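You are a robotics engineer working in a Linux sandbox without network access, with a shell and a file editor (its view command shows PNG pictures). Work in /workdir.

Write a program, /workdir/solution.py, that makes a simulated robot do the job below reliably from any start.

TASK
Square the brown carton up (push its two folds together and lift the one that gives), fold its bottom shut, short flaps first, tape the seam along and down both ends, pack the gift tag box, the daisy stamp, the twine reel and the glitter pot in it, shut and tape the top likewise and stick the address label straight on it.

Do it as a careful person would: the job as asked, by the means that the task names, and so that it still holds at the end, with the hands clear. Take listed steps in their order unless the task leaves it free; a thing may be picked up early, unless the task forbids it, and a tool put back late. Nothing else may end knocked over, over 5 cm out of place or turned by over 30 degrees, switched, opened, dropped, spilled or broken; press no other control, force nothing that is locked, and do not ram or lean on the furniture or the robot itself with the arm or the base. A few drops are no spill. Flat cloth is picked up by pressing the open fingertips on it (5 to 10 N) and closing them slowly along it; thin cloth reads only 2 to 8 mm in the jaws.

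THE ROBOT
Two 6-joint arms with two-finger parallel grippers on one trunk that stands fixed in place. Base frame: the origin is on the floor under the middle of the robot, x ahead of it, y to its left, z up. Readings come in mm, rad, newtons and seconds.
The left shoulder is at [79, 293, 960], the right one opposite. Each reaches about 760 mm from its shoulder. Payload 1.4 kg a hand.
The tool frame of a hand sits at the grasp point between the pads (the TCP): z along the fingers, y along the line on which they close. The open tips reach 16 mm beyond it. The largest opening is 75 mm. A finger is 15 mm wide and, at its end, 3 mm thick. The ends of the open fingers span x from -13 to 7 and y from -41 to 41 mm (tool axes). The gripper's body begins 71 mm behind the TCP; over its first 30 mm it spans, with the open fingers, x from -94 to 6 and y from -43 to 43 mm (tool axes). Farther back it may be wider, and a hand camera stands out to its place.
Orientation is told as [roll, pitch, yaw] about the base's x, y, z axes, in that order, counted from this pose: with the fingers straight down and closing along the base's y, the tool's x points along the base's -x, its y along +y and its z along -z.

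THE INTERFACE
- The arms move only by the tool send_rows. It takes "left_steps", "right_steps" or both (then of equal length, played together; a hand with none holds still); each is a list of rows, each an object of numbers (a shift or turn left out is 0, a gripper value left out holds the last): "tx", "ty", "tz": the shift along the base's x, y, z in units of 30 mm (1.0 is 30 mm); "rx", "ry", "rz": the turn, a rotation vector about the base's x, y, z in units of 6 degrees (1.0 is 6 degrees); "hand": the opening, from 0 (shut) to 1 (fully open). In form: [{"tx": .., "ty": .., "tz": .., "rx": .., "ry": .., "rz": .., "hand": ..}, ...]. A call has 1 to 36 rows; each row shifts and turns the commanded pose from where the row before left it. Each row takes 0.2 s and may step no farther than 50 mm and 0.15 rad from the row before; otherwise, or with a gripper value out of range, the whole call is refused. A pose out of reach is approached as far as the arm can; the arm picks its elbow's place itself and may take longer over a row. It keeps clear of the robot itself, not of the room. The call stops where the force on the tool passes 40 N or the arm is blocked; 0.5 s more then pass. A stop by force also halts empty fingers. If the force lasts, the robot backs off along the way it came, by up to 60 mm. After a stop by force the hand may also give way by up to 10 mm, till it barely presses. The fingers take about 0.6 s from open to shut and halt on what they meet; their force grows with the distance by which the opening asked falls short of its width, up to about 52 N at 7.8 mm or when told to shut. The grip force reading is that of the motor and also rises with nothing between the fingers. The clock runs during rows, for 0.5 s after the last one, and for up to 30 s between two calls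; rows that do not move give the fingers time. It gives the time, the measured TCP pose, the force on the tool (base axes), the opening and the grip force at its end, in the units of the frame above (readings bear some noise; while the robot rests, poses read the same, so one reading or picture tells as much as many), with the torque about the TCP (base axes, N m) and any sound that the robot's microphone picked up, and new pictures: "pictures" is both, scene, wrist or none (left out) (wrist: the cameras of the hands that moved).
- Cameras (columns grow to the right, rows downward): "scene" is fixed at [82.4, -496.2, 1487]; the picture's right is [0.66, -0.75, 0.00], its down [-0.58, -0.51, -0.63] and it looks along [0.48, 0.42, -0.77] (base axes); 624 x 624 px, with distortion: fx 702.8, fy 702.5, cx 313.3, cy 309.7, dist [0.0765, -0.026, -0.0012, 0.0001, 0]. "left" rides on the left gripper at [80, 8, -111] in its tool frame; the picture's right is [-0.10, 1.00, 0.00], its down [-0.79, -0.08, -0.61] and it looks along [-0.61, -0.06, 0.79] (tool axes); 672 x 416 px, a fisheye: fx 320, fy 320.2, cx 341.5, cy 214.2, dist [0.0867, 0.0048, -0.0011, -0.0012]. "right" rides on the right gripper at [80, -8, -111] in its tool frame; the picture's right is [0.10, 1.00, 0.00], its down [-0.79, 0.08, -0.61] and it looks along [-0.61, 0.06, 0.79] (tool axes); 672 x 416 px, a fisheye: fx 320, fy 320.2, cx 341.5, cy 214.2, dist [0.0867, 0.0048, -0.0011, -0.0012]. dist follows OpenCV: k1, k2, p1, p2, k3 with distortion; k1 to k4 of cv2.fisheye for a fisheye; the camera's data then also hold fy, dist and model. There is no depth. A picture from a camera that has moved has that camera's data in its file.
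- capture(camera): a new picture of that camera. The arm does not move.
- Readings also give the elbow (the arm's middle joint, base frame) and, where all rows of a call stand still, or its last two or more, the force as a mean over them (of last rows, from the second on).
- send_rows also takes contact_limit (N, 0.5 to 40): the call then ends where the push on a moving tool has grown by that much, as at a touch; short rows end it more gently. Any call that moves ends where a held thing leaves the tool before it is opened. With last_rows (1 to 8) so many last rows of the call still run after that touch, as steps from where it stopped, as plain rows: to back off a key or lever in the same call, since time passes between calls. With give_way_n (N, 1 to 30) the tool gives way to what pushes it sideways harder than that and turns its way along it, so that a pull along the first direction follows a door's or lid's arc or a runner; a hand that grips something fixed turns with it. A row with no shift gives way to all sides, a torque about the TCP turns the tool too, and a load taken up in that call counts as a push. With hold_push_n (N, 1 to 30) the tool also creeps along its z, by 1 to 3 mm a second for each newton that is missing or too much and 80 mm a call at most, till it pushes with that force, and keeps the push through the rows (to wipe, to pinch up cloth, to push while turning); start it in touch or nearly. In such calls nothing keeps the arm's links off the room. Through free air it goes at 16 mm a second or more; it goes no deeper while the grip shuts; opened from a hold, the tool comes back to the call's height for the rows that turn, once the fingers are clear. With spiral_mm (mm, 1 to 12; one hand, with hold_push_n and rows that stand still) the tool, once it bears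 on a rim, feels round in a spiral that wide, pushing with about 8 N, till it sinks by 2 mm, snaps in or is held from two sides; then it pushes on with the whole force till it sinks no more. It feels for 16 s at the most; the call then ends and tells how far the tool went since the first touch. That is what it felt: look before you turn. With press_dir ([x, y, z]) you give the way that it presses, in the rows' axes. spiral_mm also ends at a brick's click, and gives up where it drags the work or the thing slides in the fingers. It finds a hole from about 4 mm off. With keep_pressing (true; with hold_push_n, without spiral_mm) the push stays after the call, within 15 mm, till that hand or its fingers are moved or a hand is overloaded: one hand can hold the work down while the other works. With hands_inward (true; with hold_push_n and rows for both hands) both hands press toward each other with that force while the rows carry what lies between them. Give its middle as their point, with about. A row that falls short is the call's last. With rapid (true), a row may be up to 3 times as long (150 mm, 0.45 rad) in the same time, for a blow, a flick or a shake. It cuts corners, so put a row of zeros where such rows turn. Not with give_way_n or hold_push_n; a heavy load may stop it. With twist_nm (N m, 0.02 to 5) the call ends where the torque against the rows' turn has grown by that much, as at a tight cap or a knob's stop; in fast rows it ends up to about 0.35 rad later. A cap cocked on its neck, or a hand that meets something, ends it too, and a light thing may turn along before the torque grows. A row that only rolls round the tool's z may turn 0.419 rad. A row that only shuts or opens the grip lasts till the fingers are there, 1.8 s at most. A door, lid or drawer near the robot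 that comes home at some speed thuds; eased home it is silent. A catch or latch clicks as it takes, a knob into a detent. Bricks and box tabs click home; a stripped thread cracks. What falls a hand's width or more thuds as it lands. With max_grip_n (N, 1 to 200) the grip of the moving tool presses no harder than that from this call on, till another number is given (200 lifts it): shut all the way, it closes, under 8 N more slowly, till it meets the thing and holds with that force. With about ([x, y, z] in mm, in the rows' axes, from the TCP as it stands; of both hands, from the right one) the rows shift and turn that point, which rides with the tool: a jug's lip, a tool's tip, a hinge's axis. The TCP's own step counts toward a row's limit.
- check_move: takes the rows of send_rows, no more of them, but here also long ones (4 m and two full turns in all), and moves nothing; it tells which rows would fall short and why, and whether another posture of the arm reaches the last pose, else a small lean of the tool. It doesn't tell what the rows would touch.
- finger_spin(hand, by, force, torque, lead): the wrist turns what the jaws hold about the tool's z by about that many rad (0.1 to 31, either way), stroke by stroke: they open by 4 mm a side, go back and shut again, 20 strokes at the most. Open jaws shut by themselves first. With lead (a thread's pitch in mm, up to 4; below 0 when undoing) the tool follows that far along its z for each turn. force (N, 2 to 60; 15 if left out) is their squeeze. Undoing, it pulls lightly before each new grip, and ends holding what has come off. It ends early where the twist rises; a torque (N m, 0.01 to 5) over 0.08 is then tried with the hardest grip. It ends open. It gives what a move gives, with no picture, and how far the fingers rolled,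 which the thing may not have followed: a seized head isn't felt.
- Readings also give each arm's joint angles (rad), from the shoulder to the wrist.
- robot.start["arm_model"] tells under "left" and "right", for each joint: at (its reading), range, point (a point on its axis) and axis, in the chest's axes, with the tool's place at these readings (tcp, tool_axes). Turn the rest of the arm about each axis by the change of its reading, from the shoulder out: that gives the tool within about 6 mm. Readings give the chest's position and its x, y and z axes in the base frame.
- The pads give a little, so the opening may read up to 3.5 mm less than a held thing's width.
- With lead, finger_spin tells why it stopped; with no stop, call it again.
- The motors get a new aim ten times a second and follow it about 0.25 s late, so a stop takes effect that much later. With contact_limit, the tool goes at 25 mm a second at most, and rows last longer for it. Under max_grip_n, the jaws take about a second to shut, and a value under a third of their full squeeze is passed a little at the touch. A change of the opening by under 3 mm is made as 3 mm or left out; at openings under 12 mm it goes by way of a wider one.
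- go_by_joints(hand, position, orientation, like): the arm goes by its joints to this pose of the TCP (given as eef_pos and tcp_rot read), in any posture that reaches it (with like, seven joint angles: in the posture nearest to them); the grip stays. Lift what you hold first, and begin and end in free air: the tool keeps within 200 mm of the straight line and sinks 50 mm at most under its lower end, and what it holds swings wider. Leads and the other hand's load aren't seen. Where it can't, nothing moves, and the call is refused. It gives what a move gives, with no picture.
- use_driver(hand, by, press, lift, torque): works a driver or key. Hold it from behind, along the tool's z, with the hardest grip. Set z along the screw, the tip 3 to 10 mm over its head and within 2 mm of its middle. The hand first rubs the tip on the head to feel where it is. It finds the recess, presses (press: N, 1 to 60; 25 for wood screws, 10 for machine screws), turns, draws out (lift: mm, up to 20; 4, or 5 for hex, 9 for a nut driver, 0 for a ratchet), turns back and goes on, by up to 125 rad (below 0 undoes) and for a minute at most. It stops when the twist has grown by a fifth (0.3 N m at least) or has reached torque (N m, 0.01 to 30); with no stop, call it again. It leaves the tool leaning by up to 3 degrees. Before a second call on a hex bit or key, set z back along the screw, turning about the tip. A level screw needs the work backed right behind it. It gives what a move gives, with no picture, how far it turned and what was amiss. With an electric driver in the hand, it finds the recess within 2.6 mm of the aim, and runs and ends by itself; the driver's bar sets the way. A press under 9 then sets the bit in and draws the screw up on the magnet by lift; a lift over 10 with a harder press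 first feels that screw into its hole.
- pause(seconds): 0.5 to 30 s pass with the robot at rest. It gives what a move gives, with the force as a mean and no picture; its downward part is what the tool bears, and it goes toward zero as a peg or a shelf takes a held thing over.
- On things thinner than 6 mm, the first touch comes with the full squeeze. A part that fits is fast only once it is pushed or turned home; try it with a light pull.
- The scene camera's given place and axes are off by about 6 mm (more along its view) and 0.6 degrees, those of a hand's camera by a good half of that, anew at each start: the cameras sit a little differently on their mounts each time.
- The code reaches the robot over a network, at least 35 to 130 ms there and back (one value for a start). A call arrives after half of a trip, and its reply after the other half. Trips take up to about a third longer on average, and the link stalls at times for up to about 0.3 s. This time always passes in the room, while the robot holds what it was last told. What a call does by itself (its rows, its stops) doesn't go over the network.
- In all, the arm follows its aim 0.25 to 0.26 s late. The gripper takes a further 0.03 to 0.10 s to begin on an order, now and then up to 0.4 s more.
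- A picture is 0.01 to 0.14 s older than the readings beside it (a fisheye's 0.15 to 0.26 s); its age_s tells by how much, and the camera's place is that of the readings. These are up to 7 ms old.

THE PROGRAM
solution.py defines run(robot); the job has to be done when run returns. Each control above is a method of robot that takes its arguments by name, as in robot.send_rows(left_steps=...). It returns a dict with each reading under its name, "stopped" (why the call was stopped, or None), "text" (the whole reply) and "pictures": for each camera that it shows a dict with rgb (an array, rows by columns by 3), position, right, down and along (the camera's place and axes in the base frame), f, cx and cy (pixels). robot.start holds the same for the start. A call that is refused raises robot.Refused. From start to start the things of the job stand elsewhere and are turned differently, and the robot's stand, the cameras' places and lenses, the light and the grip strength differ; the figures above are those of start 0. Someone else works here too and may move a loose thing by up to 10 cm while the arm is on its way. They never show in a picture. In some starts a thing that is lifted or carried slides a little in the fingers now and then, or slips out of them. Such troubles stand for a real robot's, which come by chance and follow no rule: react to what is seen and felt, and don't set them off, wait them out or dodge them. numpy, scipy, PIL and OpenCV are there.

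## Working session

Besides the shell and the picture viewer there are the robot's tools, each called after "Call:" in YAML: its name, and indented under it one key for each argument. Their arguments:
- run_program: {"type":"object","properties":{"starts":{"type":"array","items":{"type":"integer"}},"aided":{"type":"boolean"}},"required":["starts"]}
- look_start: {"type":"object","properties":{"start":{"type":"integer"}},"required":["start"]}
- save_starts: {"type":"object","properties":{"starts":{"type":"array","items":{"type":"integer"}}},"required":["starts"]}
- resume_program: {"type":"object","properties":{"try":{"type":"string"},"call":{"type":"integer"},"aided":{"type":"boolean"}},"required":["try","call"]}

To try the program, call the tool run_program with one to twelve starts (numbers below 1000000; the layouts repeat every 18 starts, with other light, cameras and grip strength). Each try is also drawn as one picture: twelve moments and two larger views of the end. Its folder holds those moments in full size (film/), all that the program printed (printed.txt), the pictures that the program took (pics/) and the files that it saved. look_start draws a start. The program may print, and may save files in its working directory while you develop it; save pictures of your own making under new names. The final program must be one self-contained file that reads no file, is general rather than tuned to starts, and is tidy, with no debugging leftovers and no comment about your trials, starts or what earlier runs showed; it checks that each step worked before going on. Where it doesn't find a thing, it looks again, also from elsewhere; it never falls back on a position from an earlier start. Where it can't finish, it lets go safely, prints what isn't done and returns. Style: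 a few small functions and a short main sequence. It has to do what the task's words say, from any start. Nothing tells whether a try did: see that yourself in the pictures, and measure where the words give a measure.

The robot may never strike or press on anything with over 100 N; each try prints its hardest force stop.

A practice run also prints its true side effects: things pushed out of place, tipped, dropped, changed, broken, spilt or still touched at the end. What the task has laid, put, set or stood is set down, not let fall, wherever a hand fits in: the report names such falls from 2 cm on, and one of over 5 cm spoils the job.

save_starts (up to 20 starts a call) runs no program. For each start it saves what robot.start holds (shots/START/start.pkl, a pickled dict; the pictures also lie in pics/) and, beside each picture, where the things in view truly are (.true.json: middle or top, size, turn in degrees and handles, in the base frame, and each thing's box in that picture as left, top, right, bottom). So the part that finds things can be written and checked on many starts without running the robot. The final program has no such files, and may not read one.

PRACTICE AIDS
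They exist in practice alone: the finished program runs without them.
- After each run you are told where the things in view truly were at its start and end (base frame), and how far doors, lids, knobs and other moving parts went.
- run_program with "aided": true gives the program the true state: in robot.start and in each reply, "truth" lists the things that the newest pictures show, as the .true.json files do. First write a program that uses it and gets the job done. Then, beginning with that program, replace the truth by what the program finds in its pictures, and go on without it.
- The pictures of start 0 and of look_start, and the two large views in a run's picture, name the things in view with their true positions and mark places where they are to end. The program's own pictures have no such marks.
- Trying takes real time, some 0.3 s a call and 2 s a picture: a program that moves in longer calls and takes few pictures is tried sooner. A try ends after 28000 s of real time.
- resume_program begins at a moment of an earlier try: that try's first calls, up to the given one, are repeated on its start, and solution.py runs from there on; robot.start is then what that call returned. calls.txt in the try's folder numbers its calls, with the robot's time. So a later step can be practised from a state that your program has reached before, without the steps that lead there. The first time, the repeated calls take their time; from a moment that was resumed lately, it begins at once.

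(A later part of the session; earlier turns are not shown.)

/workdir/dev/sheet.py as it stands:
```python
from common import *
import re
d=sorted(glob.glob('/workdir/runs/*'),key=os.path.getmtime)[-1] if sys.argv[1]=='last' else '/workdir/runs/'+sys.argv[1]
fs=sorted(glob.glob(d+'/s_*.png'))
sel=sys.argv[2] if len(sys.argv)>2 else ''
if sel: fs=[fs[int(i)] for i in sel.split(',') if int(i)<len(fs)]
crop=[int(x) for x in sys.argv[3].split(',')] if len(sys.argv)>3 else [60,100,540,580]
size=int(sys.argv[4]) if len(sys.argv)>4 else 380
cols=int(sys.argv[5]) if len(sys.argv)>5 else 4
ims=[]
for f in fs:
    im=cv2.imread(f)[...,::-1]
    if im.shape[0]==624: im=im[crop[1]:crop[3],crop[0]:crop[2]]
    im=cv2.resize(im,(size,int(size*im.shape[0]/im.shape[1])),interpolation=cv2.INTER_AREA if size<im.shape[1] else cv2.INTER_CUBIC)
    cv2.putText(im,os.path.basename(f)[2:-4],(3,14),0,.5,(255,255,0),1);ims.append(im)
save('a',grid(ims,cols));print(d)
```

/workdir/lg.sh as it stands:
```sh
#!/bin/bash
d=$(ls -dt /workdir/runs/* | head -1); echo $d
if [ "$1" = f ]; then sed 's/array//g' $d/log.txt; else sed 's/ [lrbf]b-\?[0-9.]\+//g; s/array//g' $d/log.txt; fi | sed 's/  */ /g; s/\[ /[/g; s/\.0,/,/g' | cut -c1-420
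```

```bash
cd /workdir; ls; wc -l src/* dev/*.py; cat build.sh; cat go.sh
```

```text
__pycache__
build.sh
dev
go.sh
lg.sh
pics
runs
shots
solution.py
src
start0
truthtab.py
v
   121 src/a_geom.py
   160 src/b_arm.py
   114 src/b_room.py
   144 src/c_rig.py
   161 src/d_mat.py
    58 src/e_cal.py
    93 src/e_find.py
   358 src/f_carton.py
   153 src/g_gun.py
    97 src/h_pack.py
    65 src/i_label.py
    91 src/y_job.py
    31 dev/common.py
    11 dev/d1.py
    14 dev/d2.py
    16 dev/d3.py
    16 dev/d4.py
    70 dev/dry.py
    28 dev/e1.py
    18 dev/e2.py
    13 dev/e3.py
    12 dev/e4.py
    26 dev/e5.py
    20 dev/e6.py
    68 dev/e7.py
    31 dev/e8.py
    29 dev/e_cal.py
    58 dev/fake.py
   157 dev/harness.py
     9 dev/kfit.py
    16 dev/sheet.py
    14 dev/t1.py
    25 dev/t10.py
    18 dev/t11.py
     9 dev/t12.py
    12 dev/t13.py
    11 dev/t14.py
    16 dev/t15.py
    24 dev/t16.py
    27 dev/t17.py
    13 dev/t18.py
    13 dev/t19.py
    17 dev/t2.py
     7 dev/t20.py
    16 dev/t21.py
    16 dev/t22.py
    17 dev/t23.py
    15 dev/t3.py
    16 dev/t30.py
     5 dev/t31.py
    30 dev/t32.py
    21 dev/t33.py
    17 dev/t34.py
    11 dev/t35.py
    15 dev/t36.py
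    20 dev/t37.py
     8 dev/t38.py
     7 dev/t4.py
    24 dev/t40.py
    22 dev/t41.py
    17 dev/t5.py
    20 dev/t6.py
    40 dev/t7.py
    17 dev/t8.py
    28 dev/t9.py
  2846 total
#!/bin/bash
# usage: build.sh experiment [checkpoint file]
cd /workdir; cat src/[a-y]*.py dev/harness.py $1 > solution.py
if [ -n "$2" ]; then echo "CK = '$(base64 -w0 $2)'" >> solution.py; grep "CHECKPOINT $(basename $2 .pkl | cut -c4-) " $(dirname $2)/log.txt; else echo "CK = ''" >> solution.py; fi
python3 -m py_compile solution.py
#!/bin/bash
# log of the last run, and its snapshots as one sheet
cd /workdir; d=$(ls -dt runs/*|head -1); grep -c "OUT OF" $d/log.txt; ./lg.sh ${F:-f} | grep -v "${V:-choose\|pair\|OUT OF}" | tail -${N:-60}; tail -3 $d/printed.txt
cd dev; python3 sheet.py last "$1" ${2:-60,100,540,580} ${3:-300} ${4:-4} >/dev/null 2>&1 || python3 -c "
import cv2,numpy as np;cv2.imwrite('/workdir/v/a.png',np.zeros((8,8,3),np.uint8))"
```

```bash
cd /workdir; cat src/a_geom.py src/b_arm.py src/b_room.py
```

```text
import itertools

import cv2
import numpy as np
from scipy import ndimage, stats
from scipy.optimize import least_squares
from scipy.spatial import cKDTree
from scipy.spatial.transform import Rotation

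TABLE = 740.0
X, Y, Z = np.eye(3)
DOWN = np.diag([-1.0, 1.0, -1.0])


class Trouble(Exception):
    """A step could not be done."""


# ---------------------------------------------------------------- geometry

def vec(*values):
    return np.array(values, float)


def unit(v):
    return v / np.linalg.norm(v, axis=-1, keepdims=True)


def turn(axis, degrees):
    """The rotation about an axis by one angle, or by each of many."""
    K, a = np.cross(np.eye(3), axis), np.radians(degrees)[..., None, None]
    return np.eye(3) + np.sin(a) * K + (1 - np.cos(a)) * (K @ K)


def rotvec(R):
    return Rotation.from_matrix(R).as_rotvec()


def pose(p=(0, 0, 0), R=np.eye(3)):
    T = np.zeros(np.broadcast_shapes(np.shape(p)[:-1], R.shape[:-2]) + (4, 4))
    T[..., :3, :3], T[..., :3, 3], T[..., 3, 3] = R, p, 1
    return T


def inv(T):
    return np.linalg.inv(T)


def apply(T, points):
    return np.asarray(points, float) @ T[:3, :3].T + T[:3, 3]


def nudge(six):
    """The small motion given by a shift (mm) and a rotation vector (rad)."""
    return pose(six[:3], Rotation.from_rotvec(six[3:6]).as_matrix())


def flat_pose(x, y, degrees, z=TABLE):
    return pose((x, y, z), turn(Z, degrees))


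def heading(T):
    return np.degrees(np.arctan2(T[1, 0], T[0, 0]))


def wrap(degrees, period=360):
    return (degrees + period / 2) % period - period / 2


class View:
    """A picture with the lens and the place of its camera."""

    def __init__(self, picture, T=None):
        self.rgb = picture["rgb"]
        self.focal = vec(picture["f"], picture["fy"])
        self.centre = vec(picture["cx"], picture["cy"])
        self.dist = np.array(picture["dist"], float)
        self.fisheye = picture["model"] == "fisheye"
        axes = np.column_stack([picture[k] for k in ("right", "down", "along")])
        self.told = pose(picture["position"], Rotation.from_matrix(axes).as_matrix())
        self.T = self.told if T is None else T

    def project(self, points, T=None):
        """Pixels of points; those behind the camera land far outside the picture."""
        p = apply(inv(self.T if T is None else T), points)
        x, y, z = p[..., 0], p[..., 1], p[..., 2]
        k = self.dist
        if self.fisheye:
            r = np.hypot(x, y) + 1e-9
            a = np.arctan2(r, z)
            s = a * (1 + k[0] * a**2 + k[1] * a**4 + k[2] * a**6 + k[3] * a**8) / r
            u, v, seen = x * s, y * s, a < 1.35
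        else:
            x, y = x / np.maximum(z, 1), y / np.maximum(z, 1)
            r2 = x * x + y * y
            s = 1 + k[0] * r2 + k[1] * r2**2 + k[4] * r2**3
            u = x * s + 2 * k[2] * x * y + k[3] * (r2 + 2 * x * x)
            v = y * s + k[2] * (r2 + 2 * y * y) + 2 * k[3] * x * y
            seen = r2 < 1.2
        return np.where(seen[..., None], np.stack([u, v], -1) * self.focal + self.centre, -9999.0)

    def rays(self, pixels):
        K = vec(self.focal[0], 0, self.centre[0], 0, self.focal[1], self.centre[1], 0, 0, 1).reshape(3, 3)
        undistort = cv2.fisheye.undistortPoints if self.fisheye else cv2.undistortPoints
        xy = undistort(np.asarray(pixels, float).reshape(-1, 1, 2), K, self.dist).reshape(-1, 2)
        return unit(np.column_stack([xy, np.ones(len(xy))])) @ self.T[:3, :3].T

    def at_height(self, pixels, z):
        d = self.rays(pixels)
        return self.T[:3, 3] + d * ((z - self.T[2, 3]) / d[:, 2:])

    def sample(self, image, points, T=None):
        px = self.project(points, T).astype(np.float32)
        px = px.reshape(px.shape[0], -1, 2)
        out = cv2.remap(image, px[..., 0], px[..., 1], cv2.INTER_LINEAR)
        return out.reshape(np.shape(points)[:-1] + image.shape[2:])

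    def rectify(self, image, plane, xs, ys):
        """The image as it falls on the x-y plane of a frame: rows follow ys, columns xs."""
        gx, gy = np.meshgrid(xs, ys)
        return self.sample(image, apply(plane, np.stack([gx, gy, 0 * gx], -1)))


# ---------------------------------------------------------------- arms

LINKS = vec([0, 0, 0], [20, 0, 0], [0, 0, 264], [245, 0, 60], [74, 0, 0], [0, 0, 0])
AXES = vec(Z, Y, Y, Y, Z, X)
FLANGE = pose((166.3, 0, -44), vec([0, 0, 1], [0, 1, 0], [-1, 0, 0]))
LOW = vec(-2.5, -1.536, -1.536, -1.536, -1.536, -2.06)
HIGH = vec(2.5, 2.06, 1.483, 1.536, 1.536, 2.06)
MASSES = vec(0, 1.3, 0.9, 0.46, 0.35, 0.8)
CENTRES = vec([0, 0, 0], [0, 0, 132], [125, 0, 55], [60, 0, 0], [10, 0, 0], [80, 0, 0])
SAG = np.radians([0.07, 0.07, 0.06, 0.3, 0.45, 0.45])
STIFFNESS = vec(80, 80, 80, 10, 10, 10)
FRICTION = np.radians([0.22, 0.55, 0.4, 0.4, 0.35, 0.35])
TIP = vec(-3, 0, 16)
# Spread of an arm's unknowns: joint offsets, camera mount, stand, sag.
SPREAD = np.r_[np.radians([0.4, 0.4, 0.4, 2.5, 2.5, 2.5]), [2.5] * 3, [0.005] * 3, 15, 15, 3, 0.001, 0.001, 0.006, SAG * 0.3]


class Arm:
    """One arm: its kinematics, the errors of its readings and the pose that it was last told."""

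    def __init__(self, side):
        self.side = side
        self.sign = 1 if side == "right" else -1
        self.base = vec(60, -300 * self.sign, 960)
        self.aim = None
        self.opening = 1.0
        self.errors = np.zeros(len(SPREAD))
        self.goal, self.push, self.point = None, np.zeros(3), TIP
        self.weight, self.weight_at = 0.0, TIP
        self.slack = np.zeros(6)
        self.held = np.zeros((0, 4))

    def read(self, reply):
        def get(name):
            return np.array(reply[f"{self.side}_{name}"], float)

        self.reading = pose(get("eef_pos"), Rotation.from_euler("xyz", get("tcp_rot")).as_matrix() @ DOWN)
        self.force, self.width = get("wrist_force"), float(get("gripper_width"))
        q = get("joint angles")
        self.q = vec(self.sign * q[0], q[1], q[3] - np.pi / 2, q[4], self.sign * (np.pi / 2 - q[5]), self.sign * q[6])
        if self.aim is None:
            self.aim = self.goal = self.reading
            self.wanted = self.q

    def frames(self, q):
        """The poses of the six links and of the tool."""
        out = [pose(self.base)]
        for k in range(6):
            out.append(out[-1] @ pose(LINKS[k], turn(AXES[k], np.degrees(q[..., k]))))
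        return out[1:] + [out[-1] @ FLANGE]

    def joints(self, T):
        """Joint angles for tool poses, and their least distance from a limit (negative: out of reach)."""
        W = T @ inv(FLANGE)
        x, y, z = np.moveaxis(W[..., :3, 3] - self.base, -1, 0)
        yaw = np.arctan2(y, x)
        R = turn(Z, -np.degrees(yaw)) @ W[..., :3, :3]
        swing = np.arcsin(np.clip(R[..., 1, 0], -1, 1))
        pitch = (np.arctan2(-R[..., 2, 0], R[..., 0, 0]) + np.pi / 2) % (2 * np.pi) - np.pi / 2
        roll = np.arctan2(-R[..., 1, 2], R[..., 1, 1])
        r, h = np.hypot(x, y) - 20 - 74 * np.cos(pitch), z + 74 * np.sin(pitch)
        upper, fore, span = 264.0, np.hypot(245, 60), np.hypot(r, h)
        bend = np.arccos(np.clip((span**2 - upper**2 - fore**2) / (2 * upper * fore), -1, 1))
        shoulder = np.arctan2(r, h) - np.arctan2(fore * np.sin(bend), upper + fore * np.cos(bend))
        elbow = bend - np.arctan2(245, 60)
        q = np.stack([yaw, shoulder, elbow, pitch - shoulder - elbow, swing, roll], -1)
        low, high = LOW + np.maximum(self.errors[:6], 0), HIGH + np.minimum(self.errors[:6], 0)
        return q, np.minimum(np.minimum(q - low, high - q).min(-1), (upper + fore - 2 - span) / 100)

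    def weight_torques(self, q):
        frames = np.array(self.frames(q)[:6])
        centres = np.einsum("nij,nj->ni", frames[:, :3, :3], CENTRES) + frames[:, :3, 3]
        outer = np.triu(np.ones((6, 6))) * MASSES
        moments = outer @ centres - outer.sum(1)[:, None] * frames[:, :3, 3]
        return np.einsum("ni,nij,nj->n", np.cross(moments, -0.00981 * Z), frames[:, :3, :3], AXES)

    def true(self, told=None, errors=None):
        """Where the tool really is when it reads the pose told."""
        e = self.errors if errors is None else errors
        q = self.joints(self.reading if told is None else told)[0]
        T = self.frames(q + e[:6] + (SAG + e[18:]) * self.weight_torques(q))[-1]
        return pose(self.base) @ nudge(e[12:18]) @ pose(-self.base) @ T

    def told(self, T):
        """The reading at which the tool really has the pose T."""
        told = T
        for _ in range(3):
            told = told @ inv(self.true(told)) @ T
        return told

    def torques(self, q):
        """The joint torques (N m) that the push and the thing held ask for."""
        return (self.levers(q, self.point) @ self.push + self.levers(q, self.weight_at) @ Z * self.weight) / 1000

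    def command(self, T, push):
        """The pose to tell, so that the soft joints bring the tool to T and it pushes there with this force."""
        q = self.joints(self.told(T))[0]
        self.slack = np.clip(self.slack + 4 * (q - self.wanted), -FRICTION, FRICTION)
        self.goal, self.push, self.wanted = T, push, q
        if push.any():
            self.push = push * min(self.strength(q, unit(push)) / np.linalg.norm(push), 1)
        return self.frames(q + self.slack + self.torques(q) * (1 / STIFFNESS + SAG))[-1]

    def levers(self, q, point):
        """How a point of the tool moves (mm) as each joint turns."""
        frames = np.stack(self.frames(q), -3)
        axes = np.einsum("...nij,nj->...ni", frames[..., :6, :3, :3], AXES)
        return np.cross(axes, (frames[..., 6:, :3, :3] @ point + frames[..., 6:, :3, 3]) - frames[..., :6, :3, 3])

    def strength(self, q, way):
        """The hardest push (N) for which the hand does not trail its command so far that the arm counts as blocked."""
        turns = self.levers(q, self.point) @ way * (1 / STIFFNESS + SAG) / 1000
        give = np.linalg.norm(np.einsum("...n,...ni->...i", turns, self.levers(q, np.zeros(3))), axis=-1)
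        return 68 / np.maximum(give - 2.5, 2.3)

    def accept(self):
        """Takes the place at which the hand has come to rest in free air as the one that was asked for."""
        self.goal, self.push = self.now(), np.zeros(3)
        self.wanted = self.joints(self.told(self.goal))[0]
        self.aim = self.command(self.goal, self.push)

    def now(self):
        """Where the tool really is, with the give of the links under its load."""
        return self.true(self.frames(self.q - SAG * self.torques(self.q))[-1])

    def lag(self):
        """How far the working point is short of its goal, and the further push that would take it there."""
        levers = self.levers(self.q, self.point)
        short = apply(self.goal, self.point) - apply(self.now(), self.point)
        return short, np.linalg.solve(levers.T * (1 / STIFFNESS + SAG) @ levers / 1000 + np.eye(3), short)

    def camera(self, view, reading, errors=None):
        e = self.errors if errors is None else errors
        return self.true(reading, e) @ inv(reading) @ view.told @ nudge(e[6:12])

    def margin(self, T):
        return self.joints(T)[1]

    def bearing(self, p):
        return np.degrees(np.arctan2(p[1] - self.base[1], p[0] - self.base[0]))


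def facing(along, camera_side):
    """The tool's axes with the fingers along one direction and the camera on the given side."""
    z = unit(vec(*along))
    x = unit(camera_side - z * (z @ camera_side))
    return np.column_stack([x, np.cross(z, x), z])


def tip_at(point, R):
    return pose(point - R @ TIP, R)


def touch(points, normals, R):
    """Poses in which the end of the shut fingers lies on surfaces, and how steeply the fingers' sides rise from them."""
    x, y, z = np.moveaxis(np.einsum("...ij,...i->...j", R, normals), -1, 0)
    corner = np.stack([10 * np.tanh(5 * x), 3 * np.tanh(5 * y), 0 * z], -1)
    return tip_at(points + np.einsum("...ij,...j->...i", R, corner), R), -z - 0.75 * np.maximum(x, 0) - 0.2 * np.abs(y)


# ---------------------------------------------------------------- keeping clear

# Balls (x, y, z, radius) that cover the arm: one open finger, the hand, the wrist and the two long links.
FINGER = vec([-7, 2, 13, 3], [3, 2, 13, 3], [-13, 3, 3, 4], [2, 3, 3, 5], [-21, 5, -9, 6], [1, 5, -9, 6], [-10, 6, -16, 7],
             [-33, 7, -25, 8], [-1, 7, -25, 8], [-18, 8, -32, 9], [-48, 10, -42, 11], [-3, 10, -42, 11], [-26, 12, -52, 13],
             [-80, 13, -62, 14], [-56, 14, -62, 15], [-6, 14, -62, 15])
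HAND = vec(*[[x, y, -78, 18] for x in (-79, -44, -9) for y in (-30, 0, 30)], [-84, 0, -102, 16], [-44, 0, -108, 31], [-44, 0, -138, 31],
           [0, 0, -124, 9], [20, 0, -124, 9], [40, 0, -124, 9], [60, 0, -124, 9], [87, 0, -123, 22])
WRIST = vec([0, 0, 0, 42], [45, 0, 10, 42], [55, 0, 65, 45])
FOREARM = vec([0, 0, 0, 50], [60, 0, 55, 40], [120, 0, 60, 38], [180, 0, 60, 38])
UPPER_ARM = vec([0, 0, 70, 45], [0, 0, 135, 45], [0, 0, 200, 45])


def balls(arm, q, opening=None):
    """Centres and radii of the balls that cover an arm and what it holds."""
    parts = {6: np.vstack([FINGER, FINGER * (1, -1, 1, 1), HAND, arm.held]), 3: WRIST, 2: FOREARM, 1: UPPER_ARM}
    frames = arm.frames(q)
    centres = [part[:, :3] @ np.swapaxes(frames[k][..., :3, :3], -1, -2) + frames[k][..., None, :3, 3] for k, part in parts.items()]
    apart = 37.5 * np.asarray(arm.opening if opening is None else opening)[..., None, None] * frames[6][..., None, :3, 1]
    centres[0][..., :32, :] += apart * np.repeat((1, -1), 16)[:, None]
    return np.concatenate(centres, -2), np.concatenate([part[:, 3] for part in parts.values()])


def block(T, low, high):
    """A box between two corners in a frame."""
    low, high = vec(*low), vec(*high)
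    return inv(T @ pose((low + high) / 2)).astype(np.float32), np.abs(high - low).astype(np.float32) / 2


def distances(points, blocks):
    """Signed distance of each point from the nearest block."""
    points, least = points.astype(np.float32), np.float32(1e3)
    for T, half in blocks:
        beyond = np.abs(points @ np.swapaxes(T[..., :3, :3], -1, -2) + T[..., None, :3, 3]) - half
        outside = np.maximum(beyond, 0)
        deepest = np.maximum(np.maximum(beyond[..., 0], beyond[..., 1]), beyond[..., 2])
        least = np.minimum(least, np.sqrt(np.einsum("...i,...i", outside, outside)) + np.minimum(deepest, 0))
    return least


def arm_blocks(arm, T=None, opening=None):
    """Blocks that cover an arm, for the other one to avoid."""
    frames = arm.frames(arm.joints(arm.goal if T is None else T)[0])
    wide = 37.5 * (arm.opening if opening is None else opening)
    return [block(frames[6], (-25, -wide - 8, -12), (8, wide + 8, 16)), block(frames[6], (-55, -wide - 20, -45), (8, wide + 20, -12)),
            block(frames[6], (-94, -wide - 30, -112), (8, wide + 30, -45)), block(frames[6], (-75, -30, -166), (-13, 30, -112)),
            block(frames[6], (-13, -20, -142), (105, 20, -104)), block(frames[3], (-38, -38, -38), (98, 38, 105)),
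            block(frames[2], (-40, -38, 0), (245, 38, 98)), block(frames[1], (-45, -45, 0), (45, 45, 300))]


def room_left(arm, q, blocks, opening=None, touching=False):
    """The least gap between an arm and the blocks. At work, the fingertips may touch and the rest needs ever more room."""
    centres, radii = balls(arm, q, opening)
    if touching:
        radii = radii + np.r_[np.tile(np.clip((4 - FINGER[:, 2]) * 0.1, -8, 6) - 12 * (FINGER[:, 2] > 0), 2), np.full(len(radii) - 32, 6)]
    return (distances(centres, blocks) - radii).min(-1)


def orientations(step=15):
    """Tool axes in all directions that point level or downward, each at all rolls."""
    leans = [turn(Z, spin) @ turn(Y, -lean) @ turn(Z, -spin) for lean in range(0, 106, step * 2 // 3)
             for spin in np.linspace(0, 360, int(360 / step * np.sin(np.radians(lean))) + 1, endpoint=False)]
    return (np.array(leans)[:, None] @ turn(Z, np.arange(0, 360, step)) @ DOWN).reshape(-1, 3, 3)


ORIENTATIONS = orientations()
DOWNWARD = ORIENTATIONS[ORIENTATIONS[:, 2, 2] < -0.3]
TURNS, NEIGHBOURS = cKDTree(DOWNWARD.reshape(-1, 9)).query(DOWNWARD.reshape(-1, 9), 19)
TURNS = 15 * TURNS**2


def rate(arm, paths, blocks, opening=None, touching=True):
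    """Marks for paths (path, step, pose) by their distance from the joints' limits and from things: below 0 is no good."""
    q, margin = arm.joints(paths)
    marks = (margin.min(1) - 0.04) * 60
    marks[np.abs(np.diff(q, axis=1)).max((1, 2), initial=0) > 1.5] = -99
    good = marks > 0
    if good.any():
        gaps = room_left(arm, q[good], blocks, opening, touching).min(1)
        worst = np.minimum(marks[good], gaps)
        marks[good] = np.where(worst < 0, worst, 1 / (1 / (marks[good] + 1e-3) + 1 / (np.abs(gaps) + 1e-3) + 0.05))
    return marks


def route(arm, goal, blocks, want=14):
    """Joint angles on a clear way from where the arm is to the goal: direct, or by one or two places in between."""
    start, end = arm.joints(arm.goal)[0], arm.joints(goal)[0]
    ends = room_left(arm, np.array([start, end]), blocks)
    shares, spread = np.linspace(0, 1, 17)[:, None], 0

    def clear(a, b):
        q = a[..., None, :] + shares * (b - a)[..., None, :]
        need = np.minimum(*[least - 2 + 40 * np.abs(q - at).max(-1) for least, at in zip(ends, (start, end))])
        return (room_left(arm, q, blocks) > np.minimum(need, want * (1 - spread))).all(-1)

    if clear(start, end):
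        return [end]
    rng = np.random.default_rng(0)
    for spread in (0.1, 0.2, 0.3, 0.45, 0.6):
        hands = arm.frames(start + rng.choice((0, 0, 0.2, 0.5, 0.8, 1, 1), (240, 1)) * (end - start))[-1]
        lifts = rng.normal(0, 100 * spread, (240, 3)) + rng.random((240, 1)) * (120 + 300 * spread) * Z
        turns = Rotation.from_rotvec(rng.normal(0, spread, (240, 3))).as_matrix()
        vias, margin = arm.joints(pose(lifts) @ hands @ pose(-60 * rng.random((240, 1)) * Z, turns))
        vias = vias[margin > 0.08]
        vias = vias[room_left(arm, vias, blocks) > want * (1 - spread)]
        firsts, lasts = vias[clear(start, vias)], vias[clear(vias, end)]
        ways = [(a, b) for a in firsts for b in lasts]
        ways.sort(key=lambda way: np.linalg.norm(np.diff([start, *way, end], axis=0) * (2, 2, 2, 1, 1, 0.5), axis=1).sum())
        for a, b in ways[:80]:
            if clear(a, b):
                return [a, b, end]
    raise Trouble(f"the {arm.side} arm found no clear way")
```

```bash
cd /workdir; cat src/c_rig.py src/y_job.py
```

```text
# ---------------------------------------------------------------- moving

def between(A, B, share):
    R = Rotation.from_rotvec(share * rotvec(B[:3, :3] @ A[:3, :3].T)).as_matrix() @ A[:3, :3]
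    return pose(A[:3, 3] + share * (B[:3, 3] - A[:3, 3]), R)


def gap(A, B):
    """Distance (mm) and angle (degrees) from one pose to another."""
    return np.linalg.norm(B[:3, 3] - A[:3, 3]), np.degrees(np.linalg.norm(rotvec(B[:3, :3] @ A[:3, :3].T)))


def row(A, B, opening):
    step = [*(B[:3, 3] - A[:3, 3]) / 30, *np.degrees(rotvec(B[:3, :3] @ A[:3, :3].T)) / 6, opening]
    return dict(zip(("tx", "ty", "tz", "rx", "ry", "rz", "hand"), map(float, step)))


class Rig:
    """The robot with both arms."""

    def __init__(self, robot):
        self.robot = robot
        self.left, self.right = self.arms = Arm("left"), Arm("right")
        self.mat = self.scene_camera = None
        self.room = {}
        self.take(robot.start)

    def take(self, reply):
        self.reply = reply
        for arm in self.arms:
            arm.read(reply)

    def play(self, tracks, **options):
        """Sends poses, one a row, for one or both arms. Returns why it was stopped, if it was."""
        rows = {arm: [] for arm in tracks}
        for poses in zip(*tracks.values()):
            n = int(np.max([gap(arm.aim, T) / vec(48, 8.3) for arm, T in zip(tracks, poses)])) + 1
            for arm, T in zip(tracks, poses):
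                rows[arm] += [row(between(arm.aim, T, k / n), between(arm.aim, T, (k + 1) / n), arm.opening) for k in range(n)]
                arm.aim = T
        for first in range(0, len(rows[arm]), 36):
            self.take(self.robot.send_rows(**{arm.side + "_steps": rows[arm][first:first + 36] for arm in tracks}, **options))
            if self.reply["stopped"]:
                for arm in self.arms:
                    arm.push = np.zeros(3)
                    arm.accept()
                    arm.aim = arm.reading
                return self.reply["stopped"]
        return None

    def follow(self, paths, speed=30, **options):
        """Moves arms through true poses, each alone or with the force to push with, at speed mm a row."""
        tracks = {arm: [] for arm in paths}
        for goals in zip(*paths.values()):
            goals = [goal if isinstance(goal, tuple) else (goal, np.zeros(3)) for goal in goals]
            far = np.max([(*gap(arm.goal, T), np.linalg.norm(push - arm.push)) for arm, (T, push) in zip(paths, goals)], axis=0)
            n = int(max(far[0] / speed, far[1] / min(speed / 3, 6.5), far[2] / 3)) + 1
            for arm, (T, push) in zip(paths, goals):
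                start, before = arm.goal, arm.push
                tracks[arm] += [arm.command(between(start, T, k / n), before + (push - before) * k / n) for k in range(1, n + 1)]
        for arm in tracks:
            worst = min(tracks[arm], key=arm.margin)
            if arm.margin(worst) < -0.05:
                note("OUT OF REACH", arm.side, arm.margin(worst), worst[:3, 3], arm.joints(worst)[0])
        return self.play(tracks, **options)

    def move(self, goals, speed=30, within=None):
        """Moves hands through free air, and goes on correcting till they are within so many mm."""
        for _ in range(4):
            stopped = self.follow({arm: [T] for arm, T in goals.items()}, speed)
            for arm in goals:
                arm.accept()
            if stopped or not within or all(gap(arm.goal, T)[0] < within for arm, T in goals.items()):
                return stopped

    def work(self, paths, speed=10, within=5, most=7, log=None):
        """Follows paths of (pose, push) against a resistance, mending each push by up to so many newtons as the hand lags."""
        extras = {arm: np.zeros(3) for arm in paths}
        for goals in zip(*paths.values()):
            for _ in range(3):
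                stopped = self.follow({arm: [(T, push + extras[arm])] for arm, (T, push) in zip(paths, goals)}, speed)
                if stopped:
                    raise Trouble(f"a hand was stopped at work: {stopped}")
                lags = {arm: arm.lag() for arm in paths}
                log and log()
                for arm, (_, more) in lags.items():
                    extras[arm] = (extras[arm] + 0.8 * more) / max(np.linalg.norm(extras[arm] + 0.8 * more) / most, 1)
                if all(np.linalg.norm(short) < within for short, _ in lags.values()):
                    break
            log or brief(self, *[x for arm in paths for x in (arm.side[0], lags[arm][0], arm.push)])
        return max(np.linalg.norm(short) for short, _ in lags.values())

    def other(self, arm):
        return self.arms[arm is self.left]

    def fixtures(self, *things):
        """The blocks of the room, with these further ones."""
        return [part for group in self.room.values() for part in group] + list(things)

    def around(self, arm, *things):
        """All that an arm has to keep clear of: the room, the other arm and these blocks."""
        return self.fixtures(*arm_blocks(self.other(arm)), *things)

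    def travel(self, arm, goal, things=(), speed=40, within=None):
        """Takes a hand to a pose by a clear way."""
        q, path = arm.joints(arm.goal)[0], []
        for via in route(arm, goal, self.around(arm, *things)):
            count = int(np.abs(via - q).max() / 0.04) + 1
            poses = arm.frames(q + (via - q) * np.linspace(0, 1, count + 1)[1:, None])[-1]
            for T, following in zip(poses, [*poses[1:], None]):
                far = following is None or gap(path[-1] if path else arm.goal, following) / vec(speed, 6.5)
                if np.max(far) >= 1:
                    path.append(T)
            q = via
        stopped = self.follow({arm: path}, speed)
        arm.accept()
        if stopped:
            raise Trouble(f"the {arm.side} arm was stopped on its way: {stopped}")
        if within and gap(arm.goal, goal)[0] > within:
            self.move({arm: goal}, within=within)

    def grip(self, openings, rows=3, **options):
        for arm, opening in openings.items():
            arm.opening = opening
        return self.play({arm: [arm.aim] * rows for arm in openings}, **options)

    def park(self, *arms):
        self.move({arm: pose((270, -arm.sign * 300, 1010), turn(Y, -15) @ DOWN) for arm in arms}, speed=45)

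    def rest(self, arm, things=()):
        """Takes a hand out of the way: to the clear place that lies farthest to its own side."""
        poses = np.array([pose(arm.base, turn(Z, -arm.sign * out)) @ pose((220, 0, 70), turn(Y, -20) @ DOWN) for out in range(60, -21, -10)])
        gaps = room_left(arm, arm.joints(poses)[0], self.around(arm, *things))
        self.travel(arm, poses[np.argmax(np.minimum(gaps, 40))], things)

    def look(self, arm=None):
        if arm is None:
            return View(self.robot.capture(camera="scene")["pictures"]["scene"], self.scene_camera)
        self.take(self.robot.pause(seconds=0.5))
        view = View(self.robot.capture(camera=arm.side)["pictures"][arm.side])
        view.T = arm.camera(view, arm.reading)
        return view


# ---------------------------------------------------------------- the job

def spot_for(rig, ideal, turned, height, beyond=78):
    """A free place for the carton, turned by so much from the right arm's line of sight."""
    return free_spot(rig, ideal, lambda place: rig.right.bearing(place) + turned, height, beyond)


def erect(rig):
    open_up(rig, rig.flat)
    rig.carton = carton = lying(rig.flat @ pose(-60 * Y), -50)
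    locate(rig, carton)
    stand_up(rig, carton, spot_for(rig, (400, -80), -20 - carton.shear / 3, HALF[2] + FLAP))
    locate(rig, carton)


def square_up(rig):
    square(rig, rig.carton, spot_for(rig, (400, -80), -20, HALF[2] + FLAP))
    let_go(rig, rig.left)
    locate(rig, rig.carton)


def fold_shorts(rig):
    fold_end(rig, rig.carton, spot_for(rig, (455, -120), 27, rig.carton.T[2, 3] - TABLE))


def fold_longs(rig):
    for side in (1, -1):
        bend_long(rig, rig.carton, side)
        locate(rig, rig.carton)
    press_long(rig, rig.carton)
    locate(rig, rig.carton)


def ready_gun(rig):
    rig.first_grip, rig.gun_at = plan_regrasp(rig, rig.gun_home)
    lift_gun(rig, rig.gun_home, rig.first_grip, rig.carton.blocks())
    lay_gun(rig, rig.gun_at, rig.first_grip, rig.carton.blocks())


def tape_end(rig):
    lift_gun(rig, rig.gun_at, WORK_GRIP, rig.carton.blocks())
    tape(rig, rig.carton)
    lay_gun(rig, rig.gun_at, WORK_GRIP, rig.carton.blocks())
    rig.rest(rig.right, rig.carton.blocks())
    locate(rig, rig.carton)


def turn_over(rig):
    carton, spot = rig.carton, spot_for(rig, (470, -90), 42, 78, 135)
    tip_over(rig, carton, spot)
    for arm in reversed(rig.arms):
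        rig.rest(arm, carton.blocks())
    locate(rig, carton)
    stand_up(rig, carton, flat_pose(*spot[:2, 3], heading(spot) + 180, TABLE + TOP))
    carton.T = carton.T @ pose(R=turn(Z, 180))
    locate(rig, carton)


def pack_goods(rig):
    carton, right = rig.carton, rig.right
    rig.rest(rig.left, carton.blocks())
    spot = spot_for(rig, (425, -215), 0, TOP)
    rig.follow({right: hold_flap(rig, right, carton, "long", -1, spot)}, speed=12)
    let_go(rig, right)
    carton.T = spot
    rig.rest(right, carton.blocks())
    locate(rig, carton)
    places, packed = find_goods(rig), {}
    for name in GOODS:
        pack(rig, right, carton, name, places, packed)
        locate(rig, carton)


def draw_back(rig):
    spot = spot_for(rig, (400, -80), -20, TOP)
    rig.follow({rig.right: hold_flap(rig, rig.right, rig.carton, "short", -1, spot)}, speed=12)
    rig.carton.T = spot
    locate(rig, rig.carton)


def return_gun(rig):
    lift_gun(rig, rig.gun_at, rig.first_grip, rig.carton.blocks())
    lay_gun(rig, rig.gun_home, rig.first_grip, rig.carton.blocks())
    rig.rest(rig.right, rig.carton.blocks())


STEPS = [("cal", calibrate), ("survey", lambda rig: survey(rig)), ("erect", erect), ("square", square_up), ("short", fold_shorts), ("long", fold_longs),
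         ("gun", ready_gun), ("tape", tape_end), ("flip", turn_over), ("pack", pack_goods), ("back", draw_back), ("short2", fold_shorts),
         ("long2", fold_longs), ("tape2", tape_end), ("return", return_gun), ("label", stick_label)]
```

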